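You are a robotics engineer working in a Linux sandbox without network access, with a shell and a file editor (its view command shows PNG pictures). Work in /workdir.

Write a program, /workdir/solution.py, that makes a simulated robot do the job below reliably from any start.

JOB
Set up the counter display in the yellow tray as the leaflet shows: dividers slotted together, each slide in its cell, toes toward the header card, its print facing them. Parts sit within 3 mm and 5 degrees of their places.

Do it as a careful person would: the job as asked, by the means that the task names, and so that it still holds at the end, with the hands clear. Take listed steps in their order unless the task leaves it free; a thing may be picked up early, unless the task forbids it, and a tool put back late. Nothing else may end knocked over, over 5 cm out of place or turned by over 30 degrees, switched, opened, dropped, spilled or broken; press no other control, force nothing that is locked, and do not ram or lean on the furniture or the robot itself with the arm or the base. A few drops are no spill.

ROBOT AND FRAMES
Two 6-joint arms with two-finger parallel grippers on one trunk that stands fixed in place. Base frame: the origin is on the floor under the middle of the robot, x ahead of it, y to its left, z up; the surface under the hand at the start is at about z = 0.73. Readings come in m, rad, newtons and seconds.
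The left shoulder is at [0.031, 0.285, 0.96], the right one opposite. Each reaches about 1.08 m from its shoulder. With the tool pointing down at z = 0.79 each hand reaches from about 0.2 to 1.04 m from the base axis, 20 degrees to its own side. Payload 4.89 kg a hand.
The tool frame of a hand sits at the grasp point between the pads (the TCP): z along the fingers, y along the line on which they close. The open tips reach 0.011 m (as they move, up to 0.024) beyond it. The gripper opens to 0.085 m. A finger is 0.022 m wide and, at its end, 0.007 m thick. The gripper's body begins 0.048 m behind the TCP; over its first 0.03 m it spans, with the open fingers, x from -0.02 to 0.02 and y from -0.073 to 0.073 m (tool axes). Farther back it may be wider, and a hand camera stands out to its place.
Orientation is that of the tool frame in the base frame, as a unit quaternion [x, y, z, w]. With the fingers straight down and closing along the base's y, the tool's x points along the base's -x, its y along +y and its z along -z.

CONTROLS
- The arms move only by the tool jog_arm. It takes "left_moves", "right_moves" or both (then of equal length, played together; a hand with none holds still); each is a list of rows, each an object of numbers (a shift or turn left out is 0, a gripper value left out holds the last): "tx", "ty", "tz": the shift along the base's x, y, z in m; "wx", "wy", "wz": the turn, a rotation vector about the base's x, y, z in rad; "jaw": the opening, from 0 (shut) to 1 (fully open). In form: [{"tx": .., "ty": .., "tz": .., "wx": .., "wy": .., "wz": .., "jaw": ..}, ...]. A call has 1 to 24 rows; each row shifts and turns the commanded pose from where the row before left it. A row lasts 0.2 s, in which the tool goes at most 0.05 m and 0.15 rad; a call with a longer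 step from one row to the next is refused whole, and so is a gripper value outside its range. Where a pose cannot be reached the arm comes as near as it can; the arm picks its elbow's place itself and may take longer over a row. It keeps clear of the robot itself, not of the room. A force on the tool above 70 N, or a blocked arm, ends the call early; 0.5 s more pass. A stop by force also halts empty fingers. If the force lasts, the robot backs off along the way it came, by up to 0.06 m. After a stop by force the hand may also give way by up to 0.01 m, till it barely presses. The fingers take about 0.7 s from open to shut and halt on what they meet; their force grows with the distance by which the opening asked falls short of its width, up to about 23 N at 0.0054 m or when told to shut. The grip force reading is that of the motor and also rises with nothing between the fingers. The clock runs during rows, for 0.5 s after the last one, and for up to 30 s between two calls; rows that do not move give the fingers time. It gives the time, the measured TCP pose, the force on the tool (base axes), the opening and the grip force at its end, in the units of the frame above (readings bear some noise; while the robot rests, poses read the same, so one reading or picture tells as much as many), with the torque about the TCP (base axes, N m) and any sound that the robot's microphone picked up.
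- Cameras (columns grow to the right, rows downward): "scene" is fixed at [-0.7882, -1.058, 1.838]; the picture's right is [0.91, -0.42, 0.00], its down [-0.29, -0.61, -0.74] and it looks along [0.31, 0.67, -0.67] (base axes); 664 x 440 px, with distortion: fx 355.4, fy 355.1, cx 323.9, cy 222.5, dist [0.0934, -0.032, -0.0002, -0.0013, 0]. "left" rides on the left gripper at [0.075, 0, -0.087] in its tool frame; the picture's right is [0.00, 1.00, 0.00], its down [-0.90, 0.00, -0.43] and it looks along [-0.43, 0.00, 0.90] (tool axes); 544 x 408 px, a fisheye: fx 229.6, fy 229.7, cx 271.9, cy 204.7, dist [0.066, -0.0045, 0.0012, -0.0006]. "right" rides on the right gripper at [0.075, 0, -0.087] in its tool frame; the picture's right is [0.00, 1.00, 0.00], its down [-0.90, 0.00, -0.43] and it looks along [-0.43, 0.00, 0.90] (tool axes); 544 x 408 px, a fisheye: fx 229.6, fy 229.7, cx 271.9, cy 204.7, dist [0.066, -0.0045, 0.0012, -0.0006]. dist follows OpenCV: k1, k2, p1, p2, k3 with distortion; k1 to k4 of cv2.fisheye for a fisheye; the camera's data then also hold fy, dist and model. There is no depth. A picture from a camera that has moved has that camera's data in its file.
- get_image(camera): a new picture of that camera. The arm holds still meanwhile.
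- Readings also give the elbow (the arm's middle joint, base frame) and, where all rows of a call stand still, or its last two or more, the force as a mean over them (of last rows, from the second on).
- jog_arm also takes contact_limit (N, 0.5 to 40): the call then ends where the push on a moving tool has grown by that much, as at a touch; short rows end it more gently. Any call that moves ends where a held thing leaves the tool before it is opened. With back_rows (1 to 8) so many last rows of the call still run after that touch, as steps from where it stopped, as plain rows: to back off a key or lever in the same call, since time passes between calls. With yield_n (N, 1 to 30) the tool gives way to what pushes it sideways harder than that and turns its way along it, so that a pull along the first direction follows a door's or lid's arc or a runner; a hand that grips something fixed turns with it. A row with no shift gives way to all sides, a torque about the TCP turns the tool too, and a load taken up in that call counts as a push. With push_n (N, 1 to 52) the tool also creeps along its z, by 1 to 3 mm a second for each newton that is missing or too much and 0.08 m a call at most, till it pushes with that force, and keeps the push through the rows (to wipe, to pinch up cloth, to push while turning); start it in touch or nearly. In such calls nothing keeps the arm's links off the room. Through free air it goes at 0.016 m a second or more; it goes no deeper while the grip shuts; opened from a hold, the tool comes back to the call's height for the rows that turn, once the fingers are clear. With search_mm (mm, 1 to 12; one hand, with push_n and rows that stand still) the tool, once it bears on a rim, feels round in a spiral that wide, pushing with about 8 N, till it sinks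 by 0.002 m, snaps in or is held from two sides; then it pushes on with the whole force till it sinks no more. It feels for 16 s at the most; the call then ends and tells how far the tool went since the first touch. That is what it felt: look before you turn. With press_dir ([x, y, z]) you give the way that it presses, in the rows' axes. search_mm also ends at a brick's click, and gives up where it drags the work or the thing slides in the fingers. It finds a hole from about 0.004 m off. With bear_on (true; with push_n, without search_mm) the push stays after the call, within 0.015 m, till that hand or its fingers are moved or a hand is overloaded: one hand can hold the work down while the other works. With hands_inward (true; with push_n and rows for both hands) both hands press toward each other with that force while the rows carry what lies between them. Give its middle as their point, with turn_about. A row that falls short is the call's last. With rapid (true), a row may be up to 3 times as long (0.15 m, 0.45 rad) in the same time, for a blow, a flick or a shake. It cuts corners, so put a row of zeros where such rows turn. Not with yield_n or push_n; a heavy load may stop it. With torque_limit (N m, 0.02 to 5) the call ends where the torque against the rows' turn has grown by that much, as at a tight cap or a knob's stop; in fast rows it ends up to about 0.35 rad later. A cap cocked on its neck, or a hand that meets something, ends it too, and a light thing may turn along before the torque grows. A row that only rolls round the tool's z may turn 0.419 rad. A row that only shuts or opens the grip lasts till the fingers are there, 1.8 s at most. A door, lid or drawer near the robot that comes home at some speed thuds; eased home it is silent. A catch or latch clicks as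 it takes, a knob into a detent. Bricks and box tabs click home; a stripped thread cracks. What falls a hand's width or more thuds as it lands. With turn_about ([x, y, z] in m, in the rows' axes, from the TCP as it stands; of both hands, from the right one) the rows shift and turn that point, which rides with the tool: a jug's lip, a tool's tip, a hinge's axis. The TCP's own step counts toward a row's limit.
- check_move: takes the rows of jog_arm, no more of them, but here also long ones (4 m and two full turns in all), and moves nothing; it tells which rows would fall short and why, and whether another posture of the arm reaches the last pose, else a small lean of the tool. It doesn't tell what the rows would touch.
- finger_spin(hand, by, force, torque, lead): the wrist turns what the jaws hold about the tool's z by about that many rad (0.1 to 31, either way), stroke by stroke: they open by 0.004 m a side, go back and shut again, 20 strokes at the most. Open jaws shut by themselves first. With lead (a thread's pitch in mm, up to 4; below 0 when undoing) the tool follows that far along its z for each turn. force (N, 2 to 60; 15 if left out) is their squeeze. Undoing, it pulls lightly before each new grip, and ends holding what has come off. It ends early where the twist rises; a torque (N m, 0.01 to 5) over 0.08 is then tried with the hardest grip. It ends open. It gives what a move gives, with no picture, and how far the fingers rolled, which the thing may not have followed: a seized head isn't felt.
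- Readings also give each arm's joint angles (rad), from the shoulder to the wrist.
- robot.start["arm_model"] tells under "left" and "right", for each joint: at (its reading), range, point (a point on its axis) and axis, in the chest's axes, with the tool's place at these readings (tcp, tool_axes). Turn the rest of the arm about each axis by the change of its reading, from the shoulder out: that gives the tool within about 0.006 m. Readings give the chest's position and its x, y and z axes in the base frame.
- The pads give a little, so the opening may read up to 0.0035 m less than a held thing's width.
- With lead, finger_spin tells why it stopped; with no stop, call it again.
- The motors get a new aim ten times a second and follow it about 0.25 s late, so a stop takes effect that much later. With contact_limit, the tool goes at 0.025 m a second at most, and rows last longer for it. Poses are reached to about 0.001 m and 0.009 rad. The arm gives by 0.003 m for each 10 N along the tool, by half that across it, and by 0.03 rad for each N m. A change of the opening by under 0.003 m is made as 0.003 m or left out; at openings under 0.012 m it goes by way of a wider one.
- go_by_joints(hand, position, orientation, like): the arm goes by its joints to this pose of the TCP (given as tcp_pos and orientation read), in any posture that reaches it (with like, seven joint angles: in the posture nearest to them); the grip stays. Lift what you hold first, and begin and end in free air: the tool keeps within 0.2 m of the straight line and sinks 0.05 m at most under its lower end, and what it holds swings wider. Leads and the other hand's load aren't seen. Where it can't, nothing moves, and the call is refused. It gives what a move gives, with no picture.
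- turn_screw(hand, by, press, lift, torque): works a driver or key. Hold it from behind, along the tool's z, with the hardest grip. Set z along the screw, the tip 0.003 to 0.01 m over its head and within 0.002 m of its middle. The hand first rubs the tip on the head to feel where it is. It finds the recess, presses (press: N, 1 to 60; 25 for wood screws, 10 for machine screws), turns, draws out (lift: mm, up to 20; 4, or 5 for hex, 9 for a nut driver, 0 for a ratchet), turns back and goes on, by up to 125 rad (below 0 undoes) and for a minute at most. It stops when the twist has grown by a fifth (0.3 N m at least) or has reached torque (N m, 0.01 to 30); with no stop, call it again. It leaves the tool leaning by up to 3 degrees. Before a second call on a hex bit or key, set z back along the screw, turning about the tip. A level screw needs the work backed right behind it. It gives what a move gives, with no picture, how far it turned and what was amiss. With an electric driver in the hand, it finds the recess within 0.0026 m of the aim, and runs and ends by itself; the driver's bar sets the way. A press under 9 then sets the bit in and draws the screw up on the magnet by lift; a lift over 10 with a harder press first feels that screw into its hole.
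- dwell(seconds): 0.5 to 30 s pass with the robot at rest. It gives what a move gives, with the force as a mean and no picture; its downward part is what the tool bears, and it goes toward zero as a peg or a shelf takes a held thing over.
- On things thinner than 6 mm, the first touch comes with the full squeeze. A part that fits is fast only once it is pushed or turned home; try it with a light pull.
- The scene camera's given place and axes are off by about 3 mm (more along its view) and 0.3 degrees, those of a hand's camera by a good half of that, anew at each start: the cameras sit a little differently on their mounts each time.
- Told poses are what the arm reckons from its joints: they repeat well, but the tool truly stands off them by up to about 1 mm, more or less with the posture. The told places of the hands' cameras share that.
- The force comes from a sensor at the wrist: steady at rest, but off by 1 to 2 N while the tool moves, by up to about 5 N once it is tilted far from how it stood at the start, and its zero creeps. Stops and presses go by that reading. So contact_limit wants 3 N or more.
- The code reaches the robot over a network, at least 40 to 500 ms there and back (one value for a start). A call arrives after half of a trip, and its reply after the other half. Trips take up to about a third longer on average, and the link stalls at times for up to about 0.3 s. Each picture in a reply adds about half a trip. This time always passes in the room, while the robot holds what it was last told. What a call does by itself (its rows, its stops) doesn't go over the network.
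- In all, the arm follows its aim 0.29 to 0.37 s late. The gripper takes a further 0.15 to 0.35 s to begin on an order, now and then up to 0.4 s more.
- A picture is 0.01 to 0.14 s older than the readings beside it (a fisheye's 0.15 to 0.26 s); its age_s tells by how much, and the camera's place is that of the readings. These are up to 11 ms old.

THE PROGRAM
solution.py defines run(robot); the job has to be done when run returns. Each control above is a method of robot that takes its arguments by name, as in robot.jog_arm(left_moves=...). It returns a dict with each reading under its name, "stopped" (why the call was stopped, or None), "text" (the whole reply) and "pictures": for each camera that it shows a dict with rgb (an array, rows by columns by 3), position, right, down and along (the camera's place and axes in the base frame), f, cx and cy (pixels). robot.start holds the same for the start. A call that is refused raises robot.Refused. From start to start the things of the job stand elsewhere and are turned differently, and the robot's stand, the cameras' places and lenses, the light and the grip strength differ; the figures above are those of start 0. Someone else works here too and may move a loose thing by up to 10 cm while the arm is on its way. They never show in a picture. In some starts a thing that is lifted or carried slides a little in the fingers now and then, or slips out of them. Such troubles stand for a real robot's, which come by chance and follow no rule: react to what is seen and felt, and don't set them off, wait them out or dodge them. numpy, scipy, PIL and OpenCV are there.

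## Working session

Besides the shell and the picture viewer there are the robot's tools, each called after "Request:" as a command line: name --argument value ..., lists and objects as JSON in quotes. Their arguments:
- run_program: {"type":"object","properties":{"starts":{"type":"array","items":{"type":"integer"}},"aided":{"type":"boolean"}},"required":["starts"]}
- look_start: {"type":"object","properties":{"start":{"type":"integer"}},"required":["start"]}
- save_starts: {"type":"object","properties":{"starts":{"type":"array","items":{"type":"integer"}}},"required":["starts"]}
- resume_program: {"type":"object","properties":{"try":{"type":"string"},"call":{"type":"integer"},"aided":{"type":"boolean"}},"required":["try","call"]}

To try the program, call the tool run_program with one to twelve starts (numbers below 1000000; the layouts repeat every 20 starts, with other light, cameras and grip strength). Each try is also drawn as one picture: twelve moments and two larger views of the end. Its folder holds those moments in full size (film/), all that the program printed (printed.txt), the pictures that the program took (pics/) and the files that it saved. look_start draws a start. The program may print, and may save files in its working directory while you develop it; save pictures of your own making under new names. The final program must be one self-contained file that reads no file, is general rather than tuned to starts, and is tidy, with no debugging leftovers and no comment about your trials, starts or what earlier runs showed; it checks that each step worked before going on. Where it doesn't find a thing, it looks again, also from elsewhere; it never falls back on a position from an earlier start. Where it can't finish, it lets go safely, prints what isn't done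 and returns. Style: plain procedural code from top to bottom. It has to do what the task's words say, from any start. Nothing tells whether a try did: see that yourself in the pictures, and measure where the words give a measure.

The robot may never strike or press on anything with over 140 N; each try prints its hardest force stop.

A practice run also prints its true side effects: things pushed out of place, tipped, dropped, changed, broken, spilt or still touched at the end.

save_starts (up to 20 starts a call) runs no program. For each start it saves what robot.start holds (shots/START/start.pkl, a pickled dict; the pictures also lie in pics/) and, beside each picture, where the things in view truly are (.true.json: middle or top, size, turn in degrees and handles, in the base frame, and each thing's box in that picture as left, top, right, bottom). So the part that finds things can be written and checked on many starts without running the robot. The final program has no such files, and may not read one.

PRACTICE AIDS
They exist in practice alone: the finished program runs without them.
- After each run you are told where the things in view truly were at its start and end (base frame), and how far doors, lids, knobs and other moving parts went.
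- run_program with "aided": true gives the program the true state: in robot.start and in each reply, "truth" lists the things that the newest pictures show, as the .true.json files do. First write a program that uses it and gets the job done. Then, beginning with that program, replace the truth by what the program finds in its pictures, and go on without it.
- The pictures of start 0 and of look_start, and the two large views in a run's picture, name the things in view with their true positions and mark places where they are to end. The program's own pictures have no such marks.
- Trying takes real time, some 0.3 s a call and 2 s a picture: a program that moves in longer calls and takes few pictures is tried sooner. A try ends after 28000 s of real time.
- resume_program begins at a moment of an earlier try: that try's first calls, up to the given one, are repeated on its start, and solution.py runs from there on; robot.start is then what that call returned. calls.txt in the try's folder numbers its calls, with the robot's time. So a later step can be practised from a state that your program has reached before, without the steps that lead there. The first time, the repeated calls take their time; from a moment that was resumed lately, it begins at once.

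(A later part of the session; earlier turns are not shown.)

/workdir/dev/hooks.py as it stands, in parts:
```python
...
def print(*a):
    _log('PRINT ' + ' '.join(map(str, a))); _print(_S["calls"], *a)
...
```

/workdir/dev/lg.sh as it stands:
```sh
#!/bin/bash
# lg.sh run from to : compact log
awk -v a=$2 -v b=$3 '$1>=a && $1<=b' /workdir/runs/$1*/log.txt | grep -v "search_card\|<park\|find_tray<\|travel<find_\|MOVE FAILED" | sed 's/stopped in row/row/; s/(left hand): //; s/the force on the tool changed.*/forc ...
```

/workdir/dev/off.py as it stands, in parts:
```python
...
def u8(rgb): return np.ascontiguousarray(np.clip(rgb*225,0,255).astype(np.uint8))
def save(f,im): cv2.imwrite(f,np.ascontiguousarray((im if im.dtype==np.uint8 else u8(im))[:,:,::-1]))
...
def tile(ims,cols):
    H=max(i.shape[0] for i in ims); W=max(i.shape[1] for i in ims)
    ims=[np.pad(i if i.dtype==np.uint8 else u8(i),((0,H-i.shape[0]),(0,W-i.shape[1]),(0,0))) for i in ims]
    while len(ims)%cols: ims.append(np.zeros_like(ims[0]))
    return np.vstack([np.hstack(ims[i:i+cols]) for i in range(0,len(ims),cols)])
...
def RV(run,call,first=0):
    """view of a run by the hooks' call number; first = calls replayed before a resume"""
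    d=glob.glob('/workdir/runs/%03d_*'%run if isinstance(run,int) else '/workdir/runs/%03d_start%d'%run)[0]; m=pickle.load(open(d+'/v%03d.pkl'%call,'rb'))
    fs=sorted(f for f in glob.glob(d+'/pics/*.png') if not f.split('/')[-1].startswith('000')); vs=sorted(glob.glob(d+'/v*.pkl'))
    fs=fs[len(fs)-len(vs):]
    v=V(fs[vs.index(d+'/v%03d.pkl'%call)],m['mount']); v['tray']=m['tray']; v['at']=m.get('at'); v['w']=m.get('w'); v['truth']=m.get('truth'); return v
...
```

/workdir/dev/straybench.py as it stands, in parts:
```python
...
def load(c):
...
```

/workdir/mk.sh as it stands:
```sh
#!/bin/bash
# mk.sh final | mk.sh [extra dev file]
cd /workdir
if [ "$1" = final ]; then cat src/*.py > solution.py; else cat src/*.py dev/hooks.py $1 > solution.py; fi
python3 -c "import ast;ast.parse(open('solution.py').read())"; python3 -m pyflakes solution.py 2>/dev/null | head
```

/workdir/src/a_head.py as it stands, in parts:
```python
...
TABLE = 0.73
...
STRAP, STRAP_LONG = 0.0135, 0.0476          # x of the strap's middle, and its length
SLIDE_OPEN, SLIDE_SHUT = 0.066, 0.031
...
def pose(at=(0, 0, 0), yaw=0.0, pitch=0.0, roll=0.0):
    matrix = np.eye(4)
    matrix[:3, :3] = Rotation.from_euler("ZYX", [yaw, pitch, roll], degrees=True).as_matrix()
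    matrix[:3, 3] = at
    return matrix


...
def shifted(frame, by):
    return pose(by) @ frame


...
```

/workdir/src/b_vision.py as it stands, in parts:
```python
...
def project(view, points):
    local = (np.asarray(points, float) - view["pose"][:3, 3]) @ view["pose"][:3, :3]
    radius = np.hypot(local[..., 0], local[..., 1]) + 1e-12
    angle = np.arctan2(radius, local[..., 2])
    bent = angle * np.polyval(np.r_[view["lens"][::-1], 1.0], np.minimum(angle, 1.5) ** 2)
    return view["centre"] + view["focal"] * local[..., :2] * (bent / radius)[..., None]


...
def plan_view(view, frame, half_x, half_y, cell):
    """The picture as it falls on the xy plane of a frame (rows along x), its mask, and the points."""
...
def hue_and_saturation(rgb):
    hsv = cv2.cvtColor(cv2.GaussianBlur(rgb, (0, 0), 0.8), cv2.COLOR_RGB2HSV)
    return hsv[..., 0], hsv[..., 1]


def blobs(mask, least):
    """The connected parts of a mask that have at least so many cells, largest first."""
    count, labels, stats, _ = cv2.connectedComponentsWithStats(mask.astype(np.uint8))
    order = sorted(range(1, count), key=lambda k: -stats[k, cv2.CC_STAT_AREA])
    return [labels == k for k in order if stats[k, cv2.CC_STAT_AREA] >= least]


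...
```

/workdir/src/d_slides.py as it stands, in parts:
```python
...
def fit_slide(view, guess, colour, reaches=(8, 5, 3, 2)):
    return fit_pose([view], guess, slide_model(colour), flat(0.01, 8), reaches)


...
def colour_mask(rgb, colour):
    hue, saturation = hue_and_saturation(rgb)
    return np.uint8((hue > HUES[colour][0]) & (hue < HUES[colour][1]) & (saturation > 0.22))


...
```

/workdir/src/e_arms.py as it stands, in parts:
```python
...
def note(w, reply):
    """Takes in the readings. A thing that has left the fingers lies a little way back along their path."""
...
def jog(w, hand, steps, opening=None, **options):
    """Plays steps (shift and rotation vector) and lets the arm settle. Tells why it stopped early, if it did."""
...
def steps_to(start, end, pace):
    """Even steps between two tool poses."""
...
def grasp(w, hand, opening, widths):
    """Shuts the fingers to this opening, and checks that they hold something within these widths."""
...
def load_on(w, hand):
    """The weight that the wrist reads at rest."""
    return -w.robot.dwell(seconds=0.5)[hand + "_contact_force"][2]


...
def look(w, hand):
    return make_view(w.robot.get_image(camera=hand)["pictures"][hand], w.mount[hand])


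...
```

```bash
cd /workdir; cat src/b_vision.py
```

```text
# ---------------------------------------------------------------- pictures

def make_view(picture, mount):
    """A picture with its camera pose, a white balance and a mask of the pixels that show the room."""
    told = np.eye(4)
    told[:3, :3] = np.column_stack([picture["right"], picture["down"], picture["along"]])
    told[:3, :3] = Rotation.from_matrix(told[:3, :3]).as_matrix()
    told[:3, 3] = picture["position"]
    rgb = np.asarray(picture["rgb"], np.float32)
    smooth = cv2.GaussianBlur(rgb, (0, 0), 1.0)
    high, low = smooth.max(2), smooth.min(2)
    bright = np.percentile(high, 90)
    grey = (high - low < 0.2 * high) & (high > 0.5 * bright) & (high < 250)
    white = np.median(smooth[grey], axis=0) if grey.sum() > 500 else np.ones(3, np.float32)
    dark = np.uint8((high < 0.3 * bright) & (high - low < 0.1 * bright))
    dark = cv2.morphologyEx(dark, cv2.MORPH_OPEN, np.ones((5, 5), np.uint8))
    return {"rgb": rgb * (white.mean() / white / bright).astype(np.float32), "told": told,
            "pose": told @ step_pose(mount), "clear": 1 - cv2.dilate(dark, np.ones((9, 9), np.uint8)),
            "focal": np.array([picture["f"], picture["fy"]]), "centre": np.array([picture["cx"], picture["cy"]]),
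            "lens": np.asarray(picture["dist"], float)}


def project(view, points):
    local = (np.asarray(points, float) - view["pose"][:3, 3]) @ view["pose"][:3, :3]
    radius = np.hypot(local[..., 0], local[..., 1]) + 1e-12
    angle = np.arctan2(radius, local[..., 2])
    bent = angle * np.polyval(np.r_[view["lens"][::-1], 1.0], np.minimum(angle, 1.5) ** 2)
    return view["centre"] + view["focal"] * local[..., :2] * (bent / radius)[..., None]


def sample(image, pixels):
    """The image's values at an array of pixels; 0 outside."""
    grid = np.asarray(pixels, np.float32).reshape(len(pixels), -1, 2)
    values = cv2.remap(image, grid, None, cv2.INTER_NEAREST if image.dtype == np.uint8 else cv2.INTER_LINEAR)
    return values.reshape(pixels.shape[:-1] + image.shape[2:])


def plan_view(view, frame, half_x, half_y, cell):
    """The picture as it falls on the xy plane of a frame (rows along x), its mask, and the points."""
    x, y = np.meshgrid(np.arange(-half_x, half_x + cell / 2, cell), np.arange(-half_y, half_y + cell / 2, cell),
                       indexing="ij")
    points = placed(frame, np.stack([x, y, np.zeros_like(x)], -1))
    pixels = project(view, points)
    return sample(view["rgb"], pixels), sample(view["clear"], pixels) > 0, points


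def hue_and_saturation(rgb):
    hsv = cv2.cvtColor(cv2.GaussianBlur(rgb, (0, 0), 0.8), cv2.COLOR_RGB2HSV)
    return hsv[..., 0], hsv[..., 1]


def blobs(mask, least):
    """The connected parts of a mask that have at least so many cells, largest first."""
    count, labels, stats, _ = cv2.connectedComponentsWithStats(mask.astype(np.uint8))
    order = sorted(range(1, count), key=lambda k: -stats[k, cv2.CC_STAT_AREA])
    return [labels == k for k in order if stats[k, cv2.CC_STAT_AREA] >= least]


# ---------------------------------------------------------------- fitting models to edges
# A model is an array of edge points; each has its place, the edge's direction, the direction
# toward its brighter side, and the mix of red, green and blue in which that side is brighter
# (with the mix ANY, every change of colour counts).

def edge(start, end, toward, mix, spacing=0.006):
    start, end = np.array(start, float), np.array(end, float)
    length = np.linalg.norm(end - start)
    count = max(1, int(length / spacing))
    return np.array([[start + (end - start) * (k + 0.5) / count, (end - start) / length, toward, mix]
                     for k in range(count)], float)


def find_edges(view, frame, model, reach):
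    """Searches across each model edge. Gives the pixel found, the normal there, its contrast, and
    whether the place is in sight at all."""
    points = placed(frame, model[:, 0])
    pixels = project(view, points)
    along = project(view, points + 1e-3 * model[:, 1] @ frame[:3, :3].T) - pixels
    along /= np.linalg.norm(along, axis=1, keepdims=True) + 1e-12
    across = along[:, ::-1] * [1, -1]
    toward = project(view, points + 1e-3 * model[:, 2] @ frame[:3, :3].T) - pixels
    across *= np.sign(np.sum(across * toward, axis=1, keepdims=True))
    offsets = np.arange(-reach - 1.5, reach + 1.51, 0.25)
    grid = (pixels[:, None, None] + offsets[:, None, None] * across[:, None, None]
            + np.arange(-2, 3)[:, None] * along[:, None, None])
    profile = sample(view["rgb"], grid).mean(axis=2)
    change, middle = profile[:, 6:] - profile[:, :-6], offsets[3:-3]
    rise = np.where(model[:, 3].any(axis=1, keepdims=True), np.einsum("nsc,nc->ns", change, model[:, 3]),
                    np.linalg.norm(change, axis=2) / 2)
    peak = np.zeros(rise.shape, bool)
    peak[:, 3:-3] = (rise[:, 3:-3] >= rise[:, 2:-4]) & (rise[:, 3:-3] > rise[:, 4:-2])
    best = np.clip(np.argmax(np.where(peak, rise, 0) / (1 + (middle / reach) ** 2), axis=1), 3, len(middle) - 4)
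    rows = np.arange(len(model))
    before, top, after = rise[rows, best - 3], rise[rows, best], rise[rows, best + 3]
    offset = middle[best] + np.clip(0.375 * (after - before) / np.maximum(2 * top - before - after, 1e-6), -0.4, 0.4)
    found = pixels + offset[:, None] * across
    in_sight = sample(view["clear"], pixels[:, None] + np.array([-2.0, 2.0])[:, None] * across[:, None]).all(axis=1)
    return found, across, np.where(peak[rows, best] & in_sight, top, 0), in_sight


def agreement(view, frame, model):
    """The share of a model's visible edge points that lie on an edge in the picture."""
    model = model(view, frame) if callable(model) else model
    found, across, contrast, in_sight = find_edges(view, frame, model, 2)
    miss = np.sum((project(view, placed(frame, model[:, 0])) - found) * across, axis=1)
    return np.sum((np.abs(miss) < 1.2) & (contrast > 0.025)) / max(in_sight.sum(), 25)


def fit(arrange, spread, reaches):
    """Finds the parameters (zero at first, with this spread) for which the models lie on the pictures' edges.
    arrange(parameters) lists (view, frame, model); a model may be a function of view and frame."""
    spread = np.asarray(spread, float)
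    scaled = np.zeros(len(spread))
    for reach in reaches:
        scene = arrange(scaled * spread)
        models = [model(view, frame) if callable(model) else model for view, frame, model in scene]
        finds = [find_edges(view, frame, model, reach) for (view, frame, _), model in zip(scene, models)]
        weight = np.clip((np.concatenate([found[2] for found in finds]) - 0.015) / 0.06, 0, 1)

        def cost(values):
            miss = np.concatenate([np.sum((project(view, placed(frame, model[:, 0])) - found[0]) * found[1], axis=1)
                                   for (view, frame, _), model, found in zip(arrange(values * spread), models, finds)])
            return np.r_[weight * np.sign(miss) * np.sqrt(np.log1p((miss / max(0.4, reach / 5)) ** 2)), values]

        scaled = least_squares(cost, scaled, max_nfev=25, xtol=1e-5, ftol=1e-5).x
    return scaled * spread


def fit_pose(views, frame, model, spread, reaches=(6, 4, 2, 2)):
    """Fits one model; gives its pose and agreement. The spread holds shifts and turns in its frame; 0 fixes one."""
    spread = np.r_[spread[:3], np.radians(spread[3:])]
    free = np.eye(6)[spread > 0]
    values = fit(lambda v: [(view, frame @ step_pose(v @ free), model) for view in views], spread[spread > 0], reaches)
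    frame = frame @ step_pose(values @ free)
    return frame, np.mean([agreement(view, frame, model) for view in views])


def best_of(fits):
    return max(fits, key=lambda found: found[1], default=(None, 0))


def flat(shift, turn):
    """The spread of a thing that lies on a level surface."""
    return np.array([shift, shift, 0, 0, 0, turn])


# ---------------------------------------------------------------- the tray

def tray_model(view, frame):
    """The tray's outline as a camera sees it, and the inner edges of its rim."""
    x, y, _ = placed(inverse(frame), view["pose"][:3, 3])
    inner_y, inner_front, inner_back = TRAY_Y - WALL - LINER, WALL + LINER - TRAY_X, TRAY_X - WALL - 2 * LINER
    edges = [edge((TRAY_X - WALL, -0.134, BACK_RIM), (TRAY_X - WALL, 0.134, BACK_RIM), X, LIGHT)]
    for side in (1, -1):
        z = 0.0007 if side * y > TRAY_Y else RIM
        edges.append(edge((-0.148, side * TRAY_Y, z), (0.135, side * TRAY_Y, z), -side * Y, YELLOW))
        z = 0.0007 if side * x > TRAY_X else BACK_RIM if side > 0 else RIM
        edges.append(edge((side * TRAY_X, -0.134, z), (side * TRAY_X, 0.134, z), -side * X, YELLOW))
        for a, b in ((-0.142, -0.012), (0.008, 0.138)):
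            edges.append(edge((a, side * inner_y, RIM), (b, side * inner_y, RIM), side * Y, LIGHT))
        for a, b in ((0.01 * side, 0.058 * side), (0.076 * side, 0.128 * side)):
            edges.append(edge((inner_front, a, RIM), (inner_front, b, RIM), -X, LIGHT))
            edges.append(edge((inner_back, a, RIM), (inner_back, b, RIM), X, LIGHT))
    return np.concatenate(edges)


def fit_tray(view, guess, reaches=(6, 4, 2, 2)):
    """The tray's pose near a guess, and the lesser agreement of its lengthwise and its crosswise edges."""
    tray, _ = fit_pose([view], guess, tray_model, flat(0.01, 3), reaches)
    model = tray_model(view, tray)
    lengthwise = np.abs(model[:, 1, 0]) > 0.5
    return tray, min(agreement(view, tray, model[lengthwise]), agreement(view, tray, model[~lengthwise]))


def search_tray(view):
    """The tray's pose from a picture that shows all or most of it, or None."""
    cell = 0.003
    rgb, clear, points = plan_view(view, pose((0.7, 0.0, TABLE + RIM)), 0.45, 0.6, cell)
    hue, saturation = hue_and_saturation(rgb)
    yellow = ((hue > 39) & (hue < 68) & (saturation > 0.3) & clear).astype(np.uint8)
    yellow = cv2.morphologyEx(yellow, cv2.MORPH_CLOSE, np.ones((7, 7), np.uint8))
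    for blob in blobs(yellow, 0.02 / cell ** 2)[:1]:
        middle, _, angle = cv2.minAreaRect(points[blob][:, :2].astype(np.float32))
        fits = [fit_tray(view, pose((*middle, TABLE), angle + turn), (14, 8, 4, 2)) for turn in (0, 90, 180, 270)]
        tray, share = best_of(fits)
        if share > 0.55:
            return tray
    return None


def fit_mount(views, tray):
    """How a camera really sits on its hand, from pictures of the tray taken with the hand turned about."""
    def arrange(values):
        frame = tray @ pose((values[0], values[1], 0), values[2])
        return [(dict(view, pose=view["told"] @ step_pose(values[3:])), frame, tray_model) for view in views]

    values = fit(arrange, [0.01, 0.01, 3] + [0.002] * 3 + [0.003] * 3, (12, 8, 4, 2, 2))
    return values[3:], arrange(values)[0][1], min(agreement(*part) for part in arrange(values))
```

```bash
cd /workdir; cat > /tmp/a.py <<'E'
exec(open('/workdir/dev/off.py').read())
ims=[]
for c in (211,214,217,219):
    v=RV((28,412),c); ims.append(u8(v['rgb']))
    q=project(v,np.array([0.792,-0.363,0.75])).astype(int); h,s=hue_and_saturation(v['rgb'])
    if 0<=q[0]<544 and 0<=q[1]<408: print(c,q,np.median(h[q[1]-5:q[1]+5,q[0]-5:q[0]+5]),np.median(s[q[1]-5:q[1]+5,q[0]-5:q[0]+5]), fit_slide(v,pose((0.792,-0.363,TABLE),3),'pink')[1])
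    cell=0.003
    rgb, clear, points = plan_view(v, pose((0.7, -0.1, TABLE + 0.02)), 0.45, 0.7, cell)
    mask = cv2.morphologyEx(colour_mask(rgb, 'pink') * clear, cv2.MORPH_OPEN, np.ones((3, 3), np.uint8))
    print([(b.sum()*cell**2,points[b].mean(0)) for b in blobs(mask,50)])
save('/tmp/a.png',tile(ims,2))
E
python3 /tmp/a.py
```

```text
211 [307  89] 292.10934 0.13360773 0.8082191780821918
[(np.float64(0.000585), array([ 0.7968, -0.3798,  0.75  ]))]
[(np.float64(0.005202), array([ 0.7937, -0.013 ,  0.75  ])), (np.float64(0.001134), array([ 0.8051, -0.3346,  0.75  ]))]
[(np.float64(0.0020340000000000002), array([ 0.7947, -0.3859,  0.75  ]))]
219 [317 268] 328.2282 0.21802679 0.8
[(np.float64(0.002043), array([ 0.8087, -0.0162,  0.75  ])), (np.float64(0.001269), array([ 0.7986, -0.3473,  0.75  ]))]
```

View /tmp/a.png

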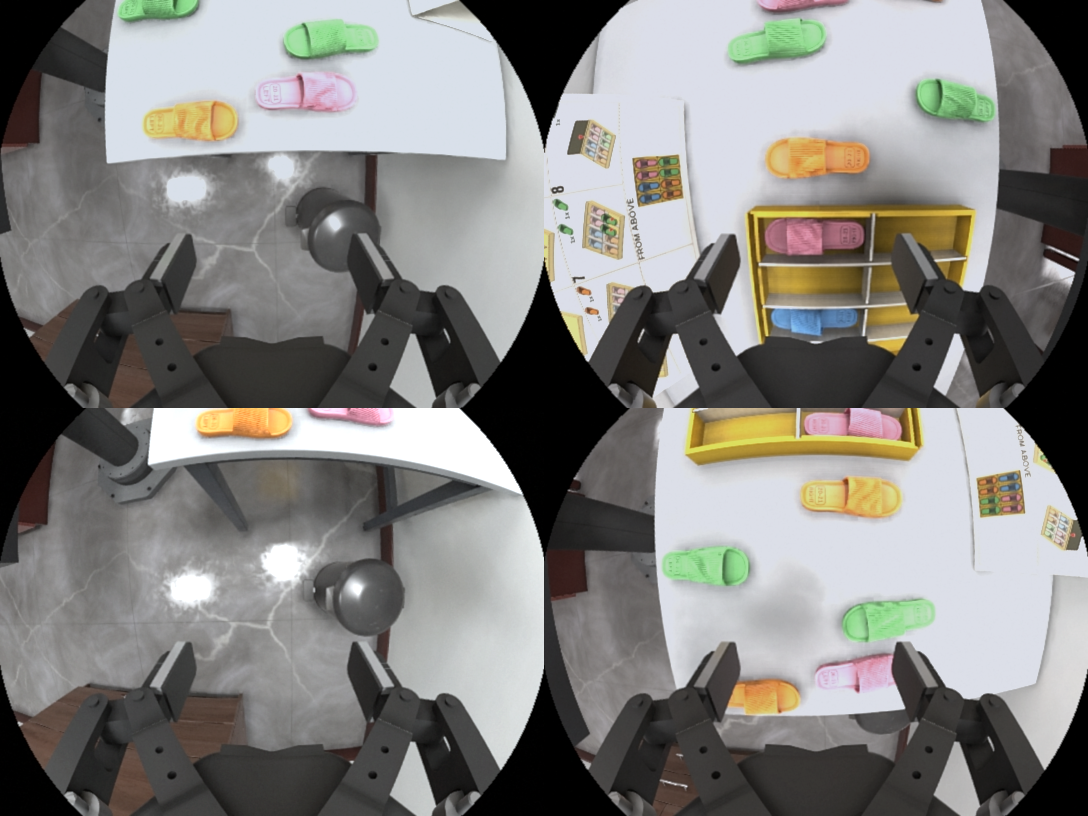

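```bash
cd /workdir; dev/lg.sh 028_start413 268 345 170 | grep -v "find_stray: LOOK right $"
```

```text
268  627 let_go: r [813.9 -24.5 816.7] h-90.1 F[0.1, -0.5, -0.9] w62.3 g0.0 
269  629 travel: r [827.3 -52.4 813.2] h-90.1 F[0.1, -0.5, -0.7] w85.3 g0.1 
270  629 look_down_on: LOOK right orange [0.827, -0.019, 0.756] y89 t0
270  629 see_tray: tray [752.8 79.6 730.0] y179.8 sh0.99
270  629 settle_slide: fit [828.4 -20.4 734.0] y178.6 sh0.90 intray [-75.9 99.8 4.0] y-1.2
270  629 read_foot: WORD L0.89 R0.47
272  634 find_slide: LOOK right 
272  634 find_slide: orange [332.0 -774.9 730.0] y-146.4
273  639 travel: r [348.9 -800.3 810.0] h-56.6 F[0.2, -0.4, 0.1] w85.3 g0.1 
274  639 look_down_on: LOOK right 
274  639 read_slide: fit [331.2 -773.2 730.0] y-144.6 sh0.08 intray [419.1 854.0 0.0] y35.5
274  639 PRINT Trying again: the orange slide is not where it was.
280  658 find_slide: LOOK right 
280  658 find_slide: orange [335.4 -771.9 730.0] y26.7
283  667 find_slide: LOOK right 
283  667 find_slide: orange [864.1 -116.2 730.0] y-2.9 | [828.5 -18.6 730.0] y179.4
284  670 travel: r [851.6 -90.9 809.4] h87.2 F[0.1, -0.9, 1.7] w85.3 g0.0 
285  670 look_down_on: LOOK right 
285  670 read_slide: fit [862.7 -116.3 730.0] y-3.4 sh0.92 intray [-110.5 195.6 0.0] y176.8
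285  670 read_foot: WORD L0.21 R0.72
286  672 take_slide: r [876.4 -115.6 801.9] h86.6 F[-0.3, -0.3, 0.4] w66.2 g0.1 
287  675 feel: r [876.1 -115.8 769.4] h86.6 F[-0.3, -0.8, 1.0] w66.2 g0.0 
288  678 grasp: r [876.4 -115.0 772.8] h86.8 F[-3.0, -1.8, 7.9] w34.6 g14.7 
289  680 travel: r [876.8 -115.2 830.9] h86.4 F[-0.7, -0.8, 0.6] w31.7 g0.1 STOP row 3 (right hand): the held thing left the tool
289  680 PRINT Trying again: the right hand did not get to its place (row 3 (right hand): the held thing left the tool
299  710 find_stray: STRAY [867.3 -118.5 729.1] y0.3 p1.7 r-1.0
302  722 find_slide: LOOK right 
302  722 find_slide: orange 
305  731 find_slide: LOOK right 
305  731 find_slide: orange [867.2 -118.7 730.0] y0.3 | [828.3 -18.4 730.0] y179.1
306  733 travel: r [857.5 -91.1 809.5] h90.3 F[-0.3, -1.0, 1.4] w85.3 g0.0 
307  733 look_down_on: LOOK right 
307  733 read_slide: fit [866.5 -119.0 730.0] y0.2 sh0.97 intray [-114.3 198.3 0.0] y-179.6
307  733 read_foot: WORD L0.26 R0.77
308  736 take_slide: r [879.7 -117.0 801.8] h90.3 F[-0.8, -0.7, 1.2] w66.2 g0.1 
309  738 feel: r [880.2 -117.5 769.8] h90.3 F[0.0, -0.7, 0.5] w66.2 g0.1 
310  741 grasp: r [880.4 -117.1 771.9] h90.3 F[-1.5, -1.5, 4.1] w33.1 g11.7 
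311  743 travel: r [879.6 -116.7 833.6] h89.8 F[-0.6, -0.8, 0.4] w31.0 g0.5 STOP row 5 (right hand): the held thing left the tool
311  743 PRINT Trying again: the right hand did not get to its place (row 5 (right hand): the held thing left the tool
321  774 find_stray: STRAY [860.9 -114.4 728.7] y-3.0 p2.0 r-0.5
324  784 find_slide: LOOK right 
324  784 find_slide: orange [335.0 -774.1 730.0] y-143.3
325  790 travel: r [354.1 -799.0 810.2] h-53.6 F[0.4, -0.6, -0.4] w85.3 g0.2 
326  790 look_down_on: LOOK right 
326  790 read_slide: fit [336.0 -774.9 730.0] y-142.9 sh0.02 intray [414.3 855.7 0.0] y37.3
326  790 PRINT Trying again: the orange slide is not where it was.
332  808 find_slide: LOOK right 
332  808 find_slide: orange [338.7 -771.4 730.0] y-144.0
335  817 find_slide: LOOK right 
335  817 find_slide: orange [860.9 -114.9 730.0] y-3.3 | [828.3 -18.7 730.0] y179.2
336  820 travel: r [848.4 -89.3 809.6] h87.0 F[-0.4, -0.9, 1.9] w85.3 g0.1 
337  820 look_down_on: LOOK right 
337  820 read_slide: fit [859.8 -114.9 730.0] y-3.3 sh0.92 intray [-107.5 194.2 0.0] y176.8
337  820 read_foot: WORD L0.30 R0.82
338  822 take_slide: r [873.6 -113.7 801.9] h86.9 F[-1.0, -0.9, 1.1] w66.2 g0.0 
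339  825 feel: r [873.3 -113.8 769.5] h86.5 F[-0.6, -1.1, 1.1] w66.2 g0.0 
340  828 grasp: r [873.6 -113.4 773.1] h86.5 F[-4.0, -1.2, 8.0] w33.5 g14.1 
341  829 travel: r [873.2 -113.5 831.4] h86.5 F[-0.1, -1.1, -0.1] w36.0 g1.5 STOP row 3 (right hand): the held thing left the tool
341  829 PRINT Trying again: the right hand did not get to its place (row 3 (right hand): the held thing left the tool
```

```bash
cd /workdir; dev/lg.sh 028_start413 345 396 170 | grep  "take_slide\|feel\|grasp\|STOP\|read_slide\|see_slide"; echo; dev/lg.sh 028_start413 120 268 170 | grep  "grasp\|STOP\|see_slide: fit"; echo; dev/lg.sh 028_start419 420 520 170 | grep  "take_slide\|feel\|grasp\|STOP\|read_slide\|see_slide\|STRAY\|find_slide: o"
```

```text
359  883 read_slide: fit [865.1 -116.2 730.0] y-3.8 sh0.97 intray [-112.9 195.5 0.0] y176.4
360  885 take_slide: r [879.4 -114.9 801.9] h86.2 F[-0.4, -0.8, 0.7] w66.2 g0.1 
361  888 feel: r [879.0 -116.1 769.8] h86.1 F[0.0, -0.9, 1.0] w66.2 g0.1 
362  891 grasp: r [878.8 -115.6 771.9] h86.3 F[-1.4, -1.5, 4.8] w33.5 g12.5 
363  894 travel: r [836.1 -75.2 834.4] h30.8 F[-0.2, -1.8, 0.5] w29.5 g0.1 STOP row 12 (right hand): the held thing left the tool
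375  932 take_slide: r [834.2 -103.1 820.5] h43.9 F[0.5, -0.4, -0.1] w65.9 g0.0 
376  935 feel: r [834.3 -103.5 787.9] h44.3 F[0.3, -1.0, -0.9] w65.9 g0.0 
377  937 grasp: r [834.3 -103.6 788.2] h44.2 F[0.3, -1.3, 0.1] w32.8 g9.2 
378  938 travel: r [833.8 -103.4 837.2] h44.2 F[0.5, -1.1, -1.1] w29.5 g0.1 STOP row 3 (right hand): the held thing left the tool
391  981 take_slide: r [827.0 -105.3 819.9] h-126.5 F[0.0, -0.9, -0.5] w66.2 g0.0 
392  984 feel: r [826.7 -105.5 788.0] h-126.5 F[0.7, -1.3, -0.4] w66.2 g0.0 
393  988 grasp: r [828.5 -105.9 795.6] h-126.5 F[-0.5, -3.4, 13.0] w33.5 g11.8 
394  989 travel: r [826.8 -105.0 837.8] h-126.4 F[0.2, -0.8, -1.0] w29.5 g0.0 STOP row 3 (right hand): the held thing left the tool

137  326 grasp: l [680.8 382.4 779.9] h3.9 F[0.4, -1.1, 0.2] w2.9 g29.0 
150  351 feel: l [610.8 13.4 808.3] h-0.2 F[0.8, -1.1, -0.5] w2.9 g28.9 STOP row 8 force
166  393 grasp: r [698.8 -275.4 771.5] h87.8 F[0.0, -0.9, 3.7] w33.5 g8.8 
169  401 see_slide: fit [676.4 48.4 795.7] y178.6 p-0.6 r0.3 sh0.71 intray [75.5 32.1 65.7] y-1.2 p-0.6 r0.3
186  439 grasp: r [908.7 -188.1 771.9] h88.7 F[1.3, -1.3, 3.7] w33.5 g9.2 
189  448 see_slide: fit [681.7 -20.3 793.3] y179.0 p2.0 r0.3 sh0.59 intray [70.2 100.6 63.3] y-0.8 p2.0 r0.3
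204  482 grasp: r [904.6 -364.1 771.5] h83.4 F[-0.8, 0.1, 4.4] w33.1 g9.5 
207  490 see_slide: fit [680.4 115.1 794.0] y178.2 p3.2 r-0.3 sh0.88 intray [72.0 -34.7 64.0] y-1.7 p3.2 r-0.3
224  528 grasp: r [702.4 -98.7 771.6] h96.3 F[-0.8, -0.3, 5.2] w33.1 g9.0 
227  537 see_slide: fit [682.8 183.1 794.4] y179.0 p0.8 r0.5 sh0.56 intray [69.8 -102.8 64.4] y-0.9 p0.8 r0.5
237  558 grasp: r [670.1 179.0 777.7] h-90.5 F[0.1, 1.3, 5.3] w37.1 g19.0 
238  559 feel: r [669.4 179.2 783.1] h-90.3 F[-1.3, -1.2, 8.0] w33.1 g23.3 STOP row 2 (right hand): force
239  560 feel: r [669.9 178.7 779.4] h-90.4 F[0.1, -0.7, -1.3] w32.8 g9.9 STOP row 4 (right hand): force
246  574 grasp: r [671.6 180.0 775.7] h-88.6 F[-1.2, -0.9, 3.3] w33.5 g10.1 
247  576 feel: r [667.5 178.4 781.3] h-90.4 F[-2.2, -0.5, 5.4] w37.1 g23.2 STOP row 4 (right hand): force
248  577 feel: r [667.3 178.3 785.2] h-90.3 F[-2.2, -1.1, 5.6] w32.8 g21.1 STOP row 3 (right hand): force
260  607 grasp: r [717.0 -370.7 770.9] h120.9 F[-0.2, 0.3, 3.8] w33.1 g10.3 
263  616 see_slide: fit [826.8 -21.0 795.0] y177.5 p3.2 r0.4 sh0.85 intray [-74.4 100.5 65.0] y-2.3 p3.2 r0.4

420 1139 feel: r [653.9 178.9 774.6] h-89.5 F[0.2, -0.9, 1.1] w66.5 g0.1 
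421 1142 grasp: r [654.4 178.7 776.1] h-89.7 F[0.2, -1.0, 3.2] w33.1 g10.1 
422 1143 feel: r [654.7 179.6 777.9] h-89.3 F[0.0, -0.9, 0.0] w33.4 g9.5 
423 1145 feel: r [655.8 179.8 776.1] h-89.3 F[-0.1, -1.1, 0.7] w33.4 g9.8 
429 1159 find_slide: orange [342.2 -769.7 730.0] y-143.2
437 1190 find_slide: orange [333.5 -773.5 730.0] y-143.4
445 1220 find_slide: orange [335.1 -772.4 730.0] y-143.0
453 1250 find_slide: orange [339.3 -770.3 730.0] y27.5
455 1256 read_slide: fit [339.3 -770.3 730.0] y27.5 sh0.00 intray [-388.6 -848.7 0.0] y26.8
461 1277 find_slide: orange [337.7 -771.0 730.0] y-143.8
464 1287 find_slide: orange [900.5 -121.1 730.0] y-2.1
467 1296 read_slide: fit [899.8 -120.7 730.0] y-2.2 sh0.82 intray [179.5 -205.8 0.0] y-2.8
468 1299 take_slide: r [912.3 -124.4 802.4] h-91.9 F[-0.2, -1.6, 0.3] w66.5 g0.0 
469 1302 feel: r [913.8 -124.2 770.8] h-92.4 F[-0.1, -1.5, 0.2] w66.5 g0.0 
470 1306 grasp: r [914.2 -124.6 772.4] h-92.5 F[1.3, -1.1, 3.8] w33.4 g8.8 
471 1309 travel: r [799.7 -19.9 834.6] h-91.4 F[0.2, -1.5, 0.5] w30.0 g0.3 STOP row 10 (right hand): the held thing left the tool
481 1342 find_stray: STRAY [799.3 -30.3 774.7] y-4.2 p7.1 r7.1
484 1355 take_slide: r [817.4 -35.8 843.5] h-94.0 F[-0.3, -0.4, -0.2] w66.5 g0.0 
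485 1359 feel: r [817.2 -35.7 810.9] h-94.1 F[-0.5, 0.1, 0.0] w66.5 g0.1 
486 1362 grasp: r [817.3 -36.1 812.2] h-94.6 F[0.0, -0.5, 2.8] w33.4 g8.1 
487 1364 travel: r [786.0 -6.0 861.0] h-93.4 F[-0.4, -0.3, -0.2] w30.4 g0.0 STOP row 5 (right hand): the held thing left the tool
497 1398 find_stray: STRAY [782.6 -31.9 776.3] y-13.7 p-11.0 r14.3
499 1405 take_slide: r [786.0 -41.4 848.7] h76.2 F[-0.9, -0.6, 0.2] w66.5 g0.0 
500 1408 feel: r [786.2 -41.2 816.5] h76.2 F[-0.8, -0.5, 0.2] w66.5 g0.1 
501 1412 grasp: r [786.3 -41.2 819.0] h76.1 F[-0.8, -0.6, 1.3] w31.5 g2.6 STOP row 3 (right hand): the held thing left the tool
502 1413 grasp: r [786.3 -41.1 819.2] h76.1 F[-0.6, -0.8, 0.8] w31.5 g2.2 
504 1417 see_slide: LOOK right orange [0.782, -0.04, 0.796] y-104 t12
504 1417 see_slide: fit [641.9 116.1 794.9] y0.5 r-0.1 sh0.00 intray [-73.8 34.7 64.9] y-0.2 r-0.1
504 1417 see_slide: fit [641.9 116.3 795.1] y0.5 r-0.2 sh0.00 intray [-73.8 35.0 65.1] y-0.2 r-0.2
514 1452 find_stray: STRAY [781.4 -35.9 775.0] y-12.2 p3.3 r12.3
516 1461 take_slide: r [795.7 -46.3 845.8] h77.5 F[-0.6, -0.1, 0.0] w66.5 g0.2 
517 1464 feel: r [794.4 -46.2 813.1] h78.1 F[-0.3, -0.1, -0.1] w66.5 g0.1 
518 1467 grasp: r [794.5 -45.3 816.2] h78.1 F[-2.1, 0.9, 5.6] w33.1 g11.2 
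519 1469 travel: r [794.6 -46.4 863.2] h78.1 F[-0.5, -0.3, -0.4] w30.0 g0.0 STOP row 3 (right hand): the held thing left the tool
```

```bash
cd /workdir; grep -h "MOVE FAILED" runs/028_start414/log.txt runs/028_start419/log.txt | cut -c1-200; dev/lg.sh 028_start414 305 322 170; dev/lg.sh 028_start414 215 262 170 | grep -v "find_stray: LOOK right $"
```

```text
219  481 MOVE FAILED right [787.5 -321.3 834.4] h-73.8 wanted [770.5 97.8 836.6] h-88.2 slack 0.095 time: 481.3 left_tcp_pos: [0.4497, 0.4496, 0.9995] left_orientation: [-0.001, 1.0, -0.001, 0.001] le
313  712 MOVE FAILED right [315.5 -653.1 840.7] h107.7 wanted [277.6 -670.2 809.5] h126.4 slack 0.713 time: 711.5 left_tcp_pos: [0.4503, 0.4499, 1.0002] left_orientation: [0.0, 1.0, -0.002, 0.001] lef
321  738 MOVE FAILED right [320.1 -647.0 840.4] h106.2 wanted [276.9 -668.6 809.5] h126.7 slack 0.715 time: 738.5 left_tcp_pos: [0.4501, 0.4497, 1.0002] left_orientation: [0.0, 1.0, 0.002, 0.001] left
329  766 MOVE FAILED right [317.2 -650.8 840.4] h107.5 wanted [275.4 -670.4 809.5] h127.3 slack 0.715 time: 765.5 left_tcp_pos: [0.4498, 0.4498, 0.9999] left_orientation: [0.0, 1.0, -0.002, -0.002] le
337  792 MOVE FAILED right [316.5 -650.3 840.7] h106.6 wanted [274.4 -670.8 809.5] h126.7 slack 0.715 time: 792.5 left_tcp_pos: [0.4501, 0.4496, 1.0001] left_orientation: [0.002, 1.0, 0.003, 0.002] le
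345  820 MOVE FAILED right [317.6 -648.9 841.9] h106.8 wanted [275.7 -668.8 809.5] h126.7 slack 0.716 time: 819.5 left_tcp_pos: [0.4499, 0.4501, 1.0002] left_orientation: [-0.003, 1.0, 0.001, 0.001] l
353  846 MOVE FAILED right [316.7 -651.6 841.4] h106.6 wanted [275.8 -670.6 809.5] h126.5 slack 0.714 time: 846.5 left_tcp_pos: [0.4501, 0.4498, 1.0005] left_orientation: [0.001, 1.0, -0.002, 0.001] l
361  874 MOVE FAILED right [315.8 -651.1 840.5] h107.0 wanted [275.4 -670.1 809.5] h126.5 slack 0.715 time: 873.5 left_tcp_pos: [0.4497, 0.4495, 1.0004] left_orientation: [-0.003, 1.0, 0.001, 0.001] l
369  900 MOVE FAILED right [315.9 -650.5 840.6] h106.6 wanted [275.9 -669.3 809.5] h126.0 slack 0.715 time: 900.5 left_tcp_pos: [0.4497, 0.45, 0.9996] left_orientation: [-0.003, 1.0, -0.004, 0.002] le
431 1168 MOVE FAILED right [356.9 -726.7 838.3] h111.9 wanted [323.5 -744.7 809.5] h126.8 slack 0.617 time: 1168.2 left_tcp_pos: [0.4501, 0.4499, 1.0003] left_orientation: [0.003, 1.0, 0.0, 0.0] left_
439 1199 MOVE FAILED right [349.9 -731.2 837.7] h110.8 wanted [314.9 -748.5 809.5] h126.6 slack 0.620 time: 1199.4 left_tcp_pos: [0.4501, 0.4495, 1.0004] left_orientation: [-0.001, 1.0, 0.002, 0.002] 
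447 1230 MOVE FAILED right [351.8 -728.9 837.6] h111.1 wanted [316.4 -747.5 809.5] h127.0 slack 0.620 time: 1229.7 left_tcp_pos: [0.4502, 0.4497, 1.0004] left_orientation: [0.001, 1.0, -0.001, 0.001] 
471 1309 MOVE FAILED right [799.7 -19.9 834.6] h-91.4 wanted [655.3 112.9 836.6] h-89.5 slack 0.186 time: 1308.6 left_tcp_pos: [0.4504, 0.4499, 0.9998] left_orientation: [0.0, 1.0, 0.0, 0.0] left_cont
487 1364 MOVE FAILED right [786.0 -6.0 861.0] h-93.4 wanted [655.1 117.0 834.9] h-89.6 slack 0.101 time: 1363.9 left_tcp_pos: [0.4494, 0.4502, 1.0002] left_orientation: [0.0, 1.0, 0.0, 0.0] left_conta
519 1469 MOVE FAILED right [794.6 -46.4 863.2] h78.1 wanted [655.2 117.6 835.6] h90.5 slack 0.085 time: 1468.8 left_tcp_pos: [0.4495, 0.4499, 0.9998] left_orientation: [0.0, 1.0, 0.0, 0.0] left_contac
305  692 feel: r [621.8 226.9 776.7] h-88.0 F[-1.4, -0.8, -2.4] w33.2 g9.5 
306  694 set_jaws: r [621.8 226.9 776.8] h-88.0 F[-1.0, -0.5, -2.0] w62.4 g0.1 
307  695 let_go: r [621.7 226.6 816.1] h-88.0 F[-0.1, -0.3, -2.5] w62.4 g0.1 
308  697 travel: r [609.5 199.2 813.2] h-88.0 F[-1.2, -0.6, -2.1] w85.3 g0.1 
309  697 look_down_on: LOOK right 
309  697 see_tray: tray [685.9 132.2 730.0] y1.8 sh0.86
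309  697 settle_slide: fit [606.9 230.8 734.0] y1.5 sh0.96 intray [-75.9 101.0 4.0] y-0.3
309  697 read_foot: WORD L0.90 R0.45
311  703 find_slide: LOOK right 
311  703 find_slide: orange [296.1 -695.3 730.0] y-143.6
313  712 travel: r [315.5 -653.1 840.7] h107.7 F[2.2, 0.8, 0.9] w85.3 g0.1 
313  712 PRINT Trying again: the right hand did not get to its place (out of reach).
319  730 find_slide: LOOK right 
319  730 find_slide: orange [295.6 -693.6 730.0] y-143.3
321  738 travel: r [320.1 -647.0 840.4] h106.2 F[2.6, 0.7, 0.3] w85.3 g0.0 
321  738 PRINT Trying again: the right hand did not get to its place (out of reach).
215  473 look_down_on: LOOK right 
215  473 read_slide: fit [773.7 -323.4 730.0] y16.1 sh0.97 intray [74.7 -458.0 0.0] y14.4
215  473 read_foot: WORD L0.89 R0.48
216  474 take_slide: r [788.0 -323.1 802.8] h-74.1 F[-0.6, -0.5, -2.1] w66.4 g0.1 
217  478 feel: r [787.7 -323.1 769.7] h-74.1 F[-0.6, 0.2, -2.4] w66.4 g0.0 
218  480 grasp: r [787.8 -323.4 771.6] h-73.8 F[-1.7, -0.3, 3.0] w32.8 g11.0 
219  481 travel: r [787.5 -321.3 834.4] h-73.8 F[-0.4, 0.0, -2.2] w29.6 g0.3 STOP row 4 (right hand): the held thing left the tool
219  481 PRINT Trying again: the right hand did not get to its place (row 4 (right hand): the held thing left the tool
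229  512 find_stray: STRAY [771.0 -312.8 729.5] y9.3 p1.6 r-2.1
232  521 find_slide: LOOK right 
232  521 find_slide: pink 
235  530 find_slide: LOOK right 
235  530 find_slide: pink [759.3 34.6 730.0] y2.5
238  539 find_slide: LOOK right 
238  539 find_slide: pink 
240  543 find_slide: LOOK right 
240  543 find_slide: pink [759.2 36.2 730.0] y2.7
242  547 find_slide: LOOK right 
242  547 find_slide: pink [759.6 30.8 730.0] y5.1
242  547 PRINT Trying again: no pink slide was found.
253  578 find_stray: STRAY None
259  592 find_stray: STRAY None
261  597 find_slide: LOOK right 
261  597 find_slide: pink 
```

```bash
cd /workdir; grep -n "" runs/028_start413/calls.txt | sed -n 305,313p | cut -c1-200; cat > /tmp/x1.py <<'E'

def _resume(robot):
    w = SimpleNamespace(robot=robot, **_pk.load(open('/workdir/runs/028_start413/v307.pkl','rb'))['w']); note(w, robot.start)
    look(w,'right')
    grasp(w,'right',SLIDE_SHUT,(SLIDE_SHUT,STRAP_LONG)); look(w,'right')
    for k in range(5):
        jog(w,'right',steps_to(w.at['right'],shifted(w.at['right'],0.012*Z),0.004)); look(w,'right'); load_on(w,'right')
E
./mk.sh /tmp/x1.py
```

```text
305:305 730.7 s get_image
306:306 733.4 s jog_arm
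307:307 733.6 s get_image
308:308 735.6 s jog_arm
309:309 738.4 s jog_arm
310:310 741.2 s jog_arm
311:311 742.8 s jog_arm
312:312 747.9 s jog_arm
313:313 752.1 s jog_arm
```

Request:
resume_program --try "028_start413" --call 309 --aided true

```text
start 413: the program ran to its end; ended at 760 s after 18 calls; force stops 0; side effects: none; picture: runs/029_start413/film.png
truly, at the start (base frame, m): display tray middle [0.833, 0.092, 0.756], turned 89.0 degrees; three-slot divider middle [0.822, 0.356, 0.755], turned 4.0 degrees; one-slot divider middle [0.82, 0.394, 0.755], turned 4.0 degrees; one-slot divider middle [0.824, 0.318, 0.755], turned 4.0 degrees; one-slot divider middle [0.827, 0.28, 0.755], turned 4.0 degrees; header card middle [0.817, 0.429, 0.805], turned 4.0 degrees; blue slide middle [0.894, -0.189, 0.752], turned -91.0 degrees; blue slide middle [0.685, -0.278, 0.752], turned -93.0 degrees; pink slide middle [0.89, -0.364, 0.752], turned -96.0 degrees; pink slide middle [0.689, -0.103, 0.752], turned -84.0 degrees; orange slide middle [0.707, -0.38, 0.752], turned -59.0 degrees; orange slide middle [0.863, -0.115, 0.752], turned -94.0 degrees; green slide middle [0.684, -0.187, 0.752], turned -98.0 degrees; green slide middle [0.838, -0.273, 0.752], turned -94.0 degrees; card stand middle [0.822, 0.356, 0.741], turned -86.0 degrees
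truly, at the end (base frame, m): display tray middle [0.751, 0.081, 0.756], turned 90.0 degrees; three-slot divider middle [0.753, 0.081, 0.751], turned -90.0 degrees; one-slot divider middle [0.752, 0.014, 0.751], turned 0.0 degrees; one-slot divider middle [0.753, 0.081, 0.751], turned 0.0 degrees; one-slot divider middle [0.753, 0.147, 0.751], turned 0.0 degrees; header card middle [0.817, 0.426, 0.805], turned 4.0 degrees; blue slide middle [0.68, -0.019, 0.756], turned 89.0 degrees; blue slide middle [0.68, 0.048, 0.756], turned 89.0 degrees; pink slide middle [0.68, 0.115, 0.756], turned 89.0 degrees; pink slide middle [0.679, 0.182, 0.756], turned 90.0 degrees; orange slide middle [0.827, -0.019, 0.756], turned 89.0 degrees; orange slide middle [0.875, -0.119, 0.752], turned -91.0 degrees; green slide middle [0.684, -0.187, 0.752], turned -98.0 degrees; green slide middle [0.838, -0.273, 0.752], turned -94.0 degrees; leaflet middle [1.132, 0.0, 0.863], turned -98.0 degrees; yellow sole layer middle [0.705, 0.644, 0.745], turned -90.0 degrees
18 END real 36 s, sim 760 s, calls 18, looks 7
```

```bash
cd /workdir; cut -c1-150 runs/029_start413/log.txt; cat > /tmp/a.py <<'E'
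exec(open('/workdir/dev/off.py').read())
ims=[]
for f in sorted(glob.glob('/workdir/runs/029_start413/v*.pkl'))[:6]:
    v=RV((29,413),int(f[-7:-4])); ims.append(cv2.resize(u8(v['rgb'])[150:340,150:400],None,fx=2,fy=2,interpolation=cv2.INTER_CUBIC))
save('/tmp/a.png',tile(ims,3))
E
python3 /tmp/a.py
```

```text
  1    0 : LOOK right display[0.751, 0.081, 0.756] y90 t0 three-s[0.753, 0.081, 0.751] y-90 t0 one-slo[0.752, 0.014, 0.751] y0 t0 one-slo[0.753, 0.081
  2  742 grasp: r [880.8 -116.9 774.3] h90.3 F[-1.5, -2.1, 7.1] w36.0 g19.1 
  3  742 : LOOK right orange [0.866, -0.117, 0.756] y-90 t4
  4  745 : r [881.5 -116.7 786.5] h90.2 F[-0.6, -0.1, 7.4] w33.5 g9.7 
  5  745 : LOOK right orange [0.866, -0.117, 0.768] y-89 t17
  6  746 : LOAD -8.90
  7  748 : r [879.8 -117.2 793.8] h90.3 F[-0.3, -1.0, 0.7] w29.9 g0.0 STOP stopped in row 6 (right hand): the held thing left the tool; the commanded 
  8  748 : LOOK right orange [0.875, -0.119, 0.752] y-91 t0
  9  750 : LOAD -0.50
 10  752 : r [879.9 -117.1 805.5] h90.3 F[-0.9, -0.5, 0.6] w29.9 g0.0 
 11  752 : LOOK right 
 12  753 : LOAD -0.60
 13  755 : r [879.6 -117.0 817.6] h90.3 F[0.1, -0.9, 0.5] w29.9 g0.0 
 14  755 : LOOK right 
 15  756 : LOAD -0.40
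 16  758 : r [879.9 -117.1 829.6] h90.3 F[-0.8, -0.9, 0.9] w29.9 g0.0 
 17  758 : LOOK right 
 18  760 : LOAD -0.70
 18  760 PRINT END real 36 s, sim 760 s, calls 18, looks 7
```

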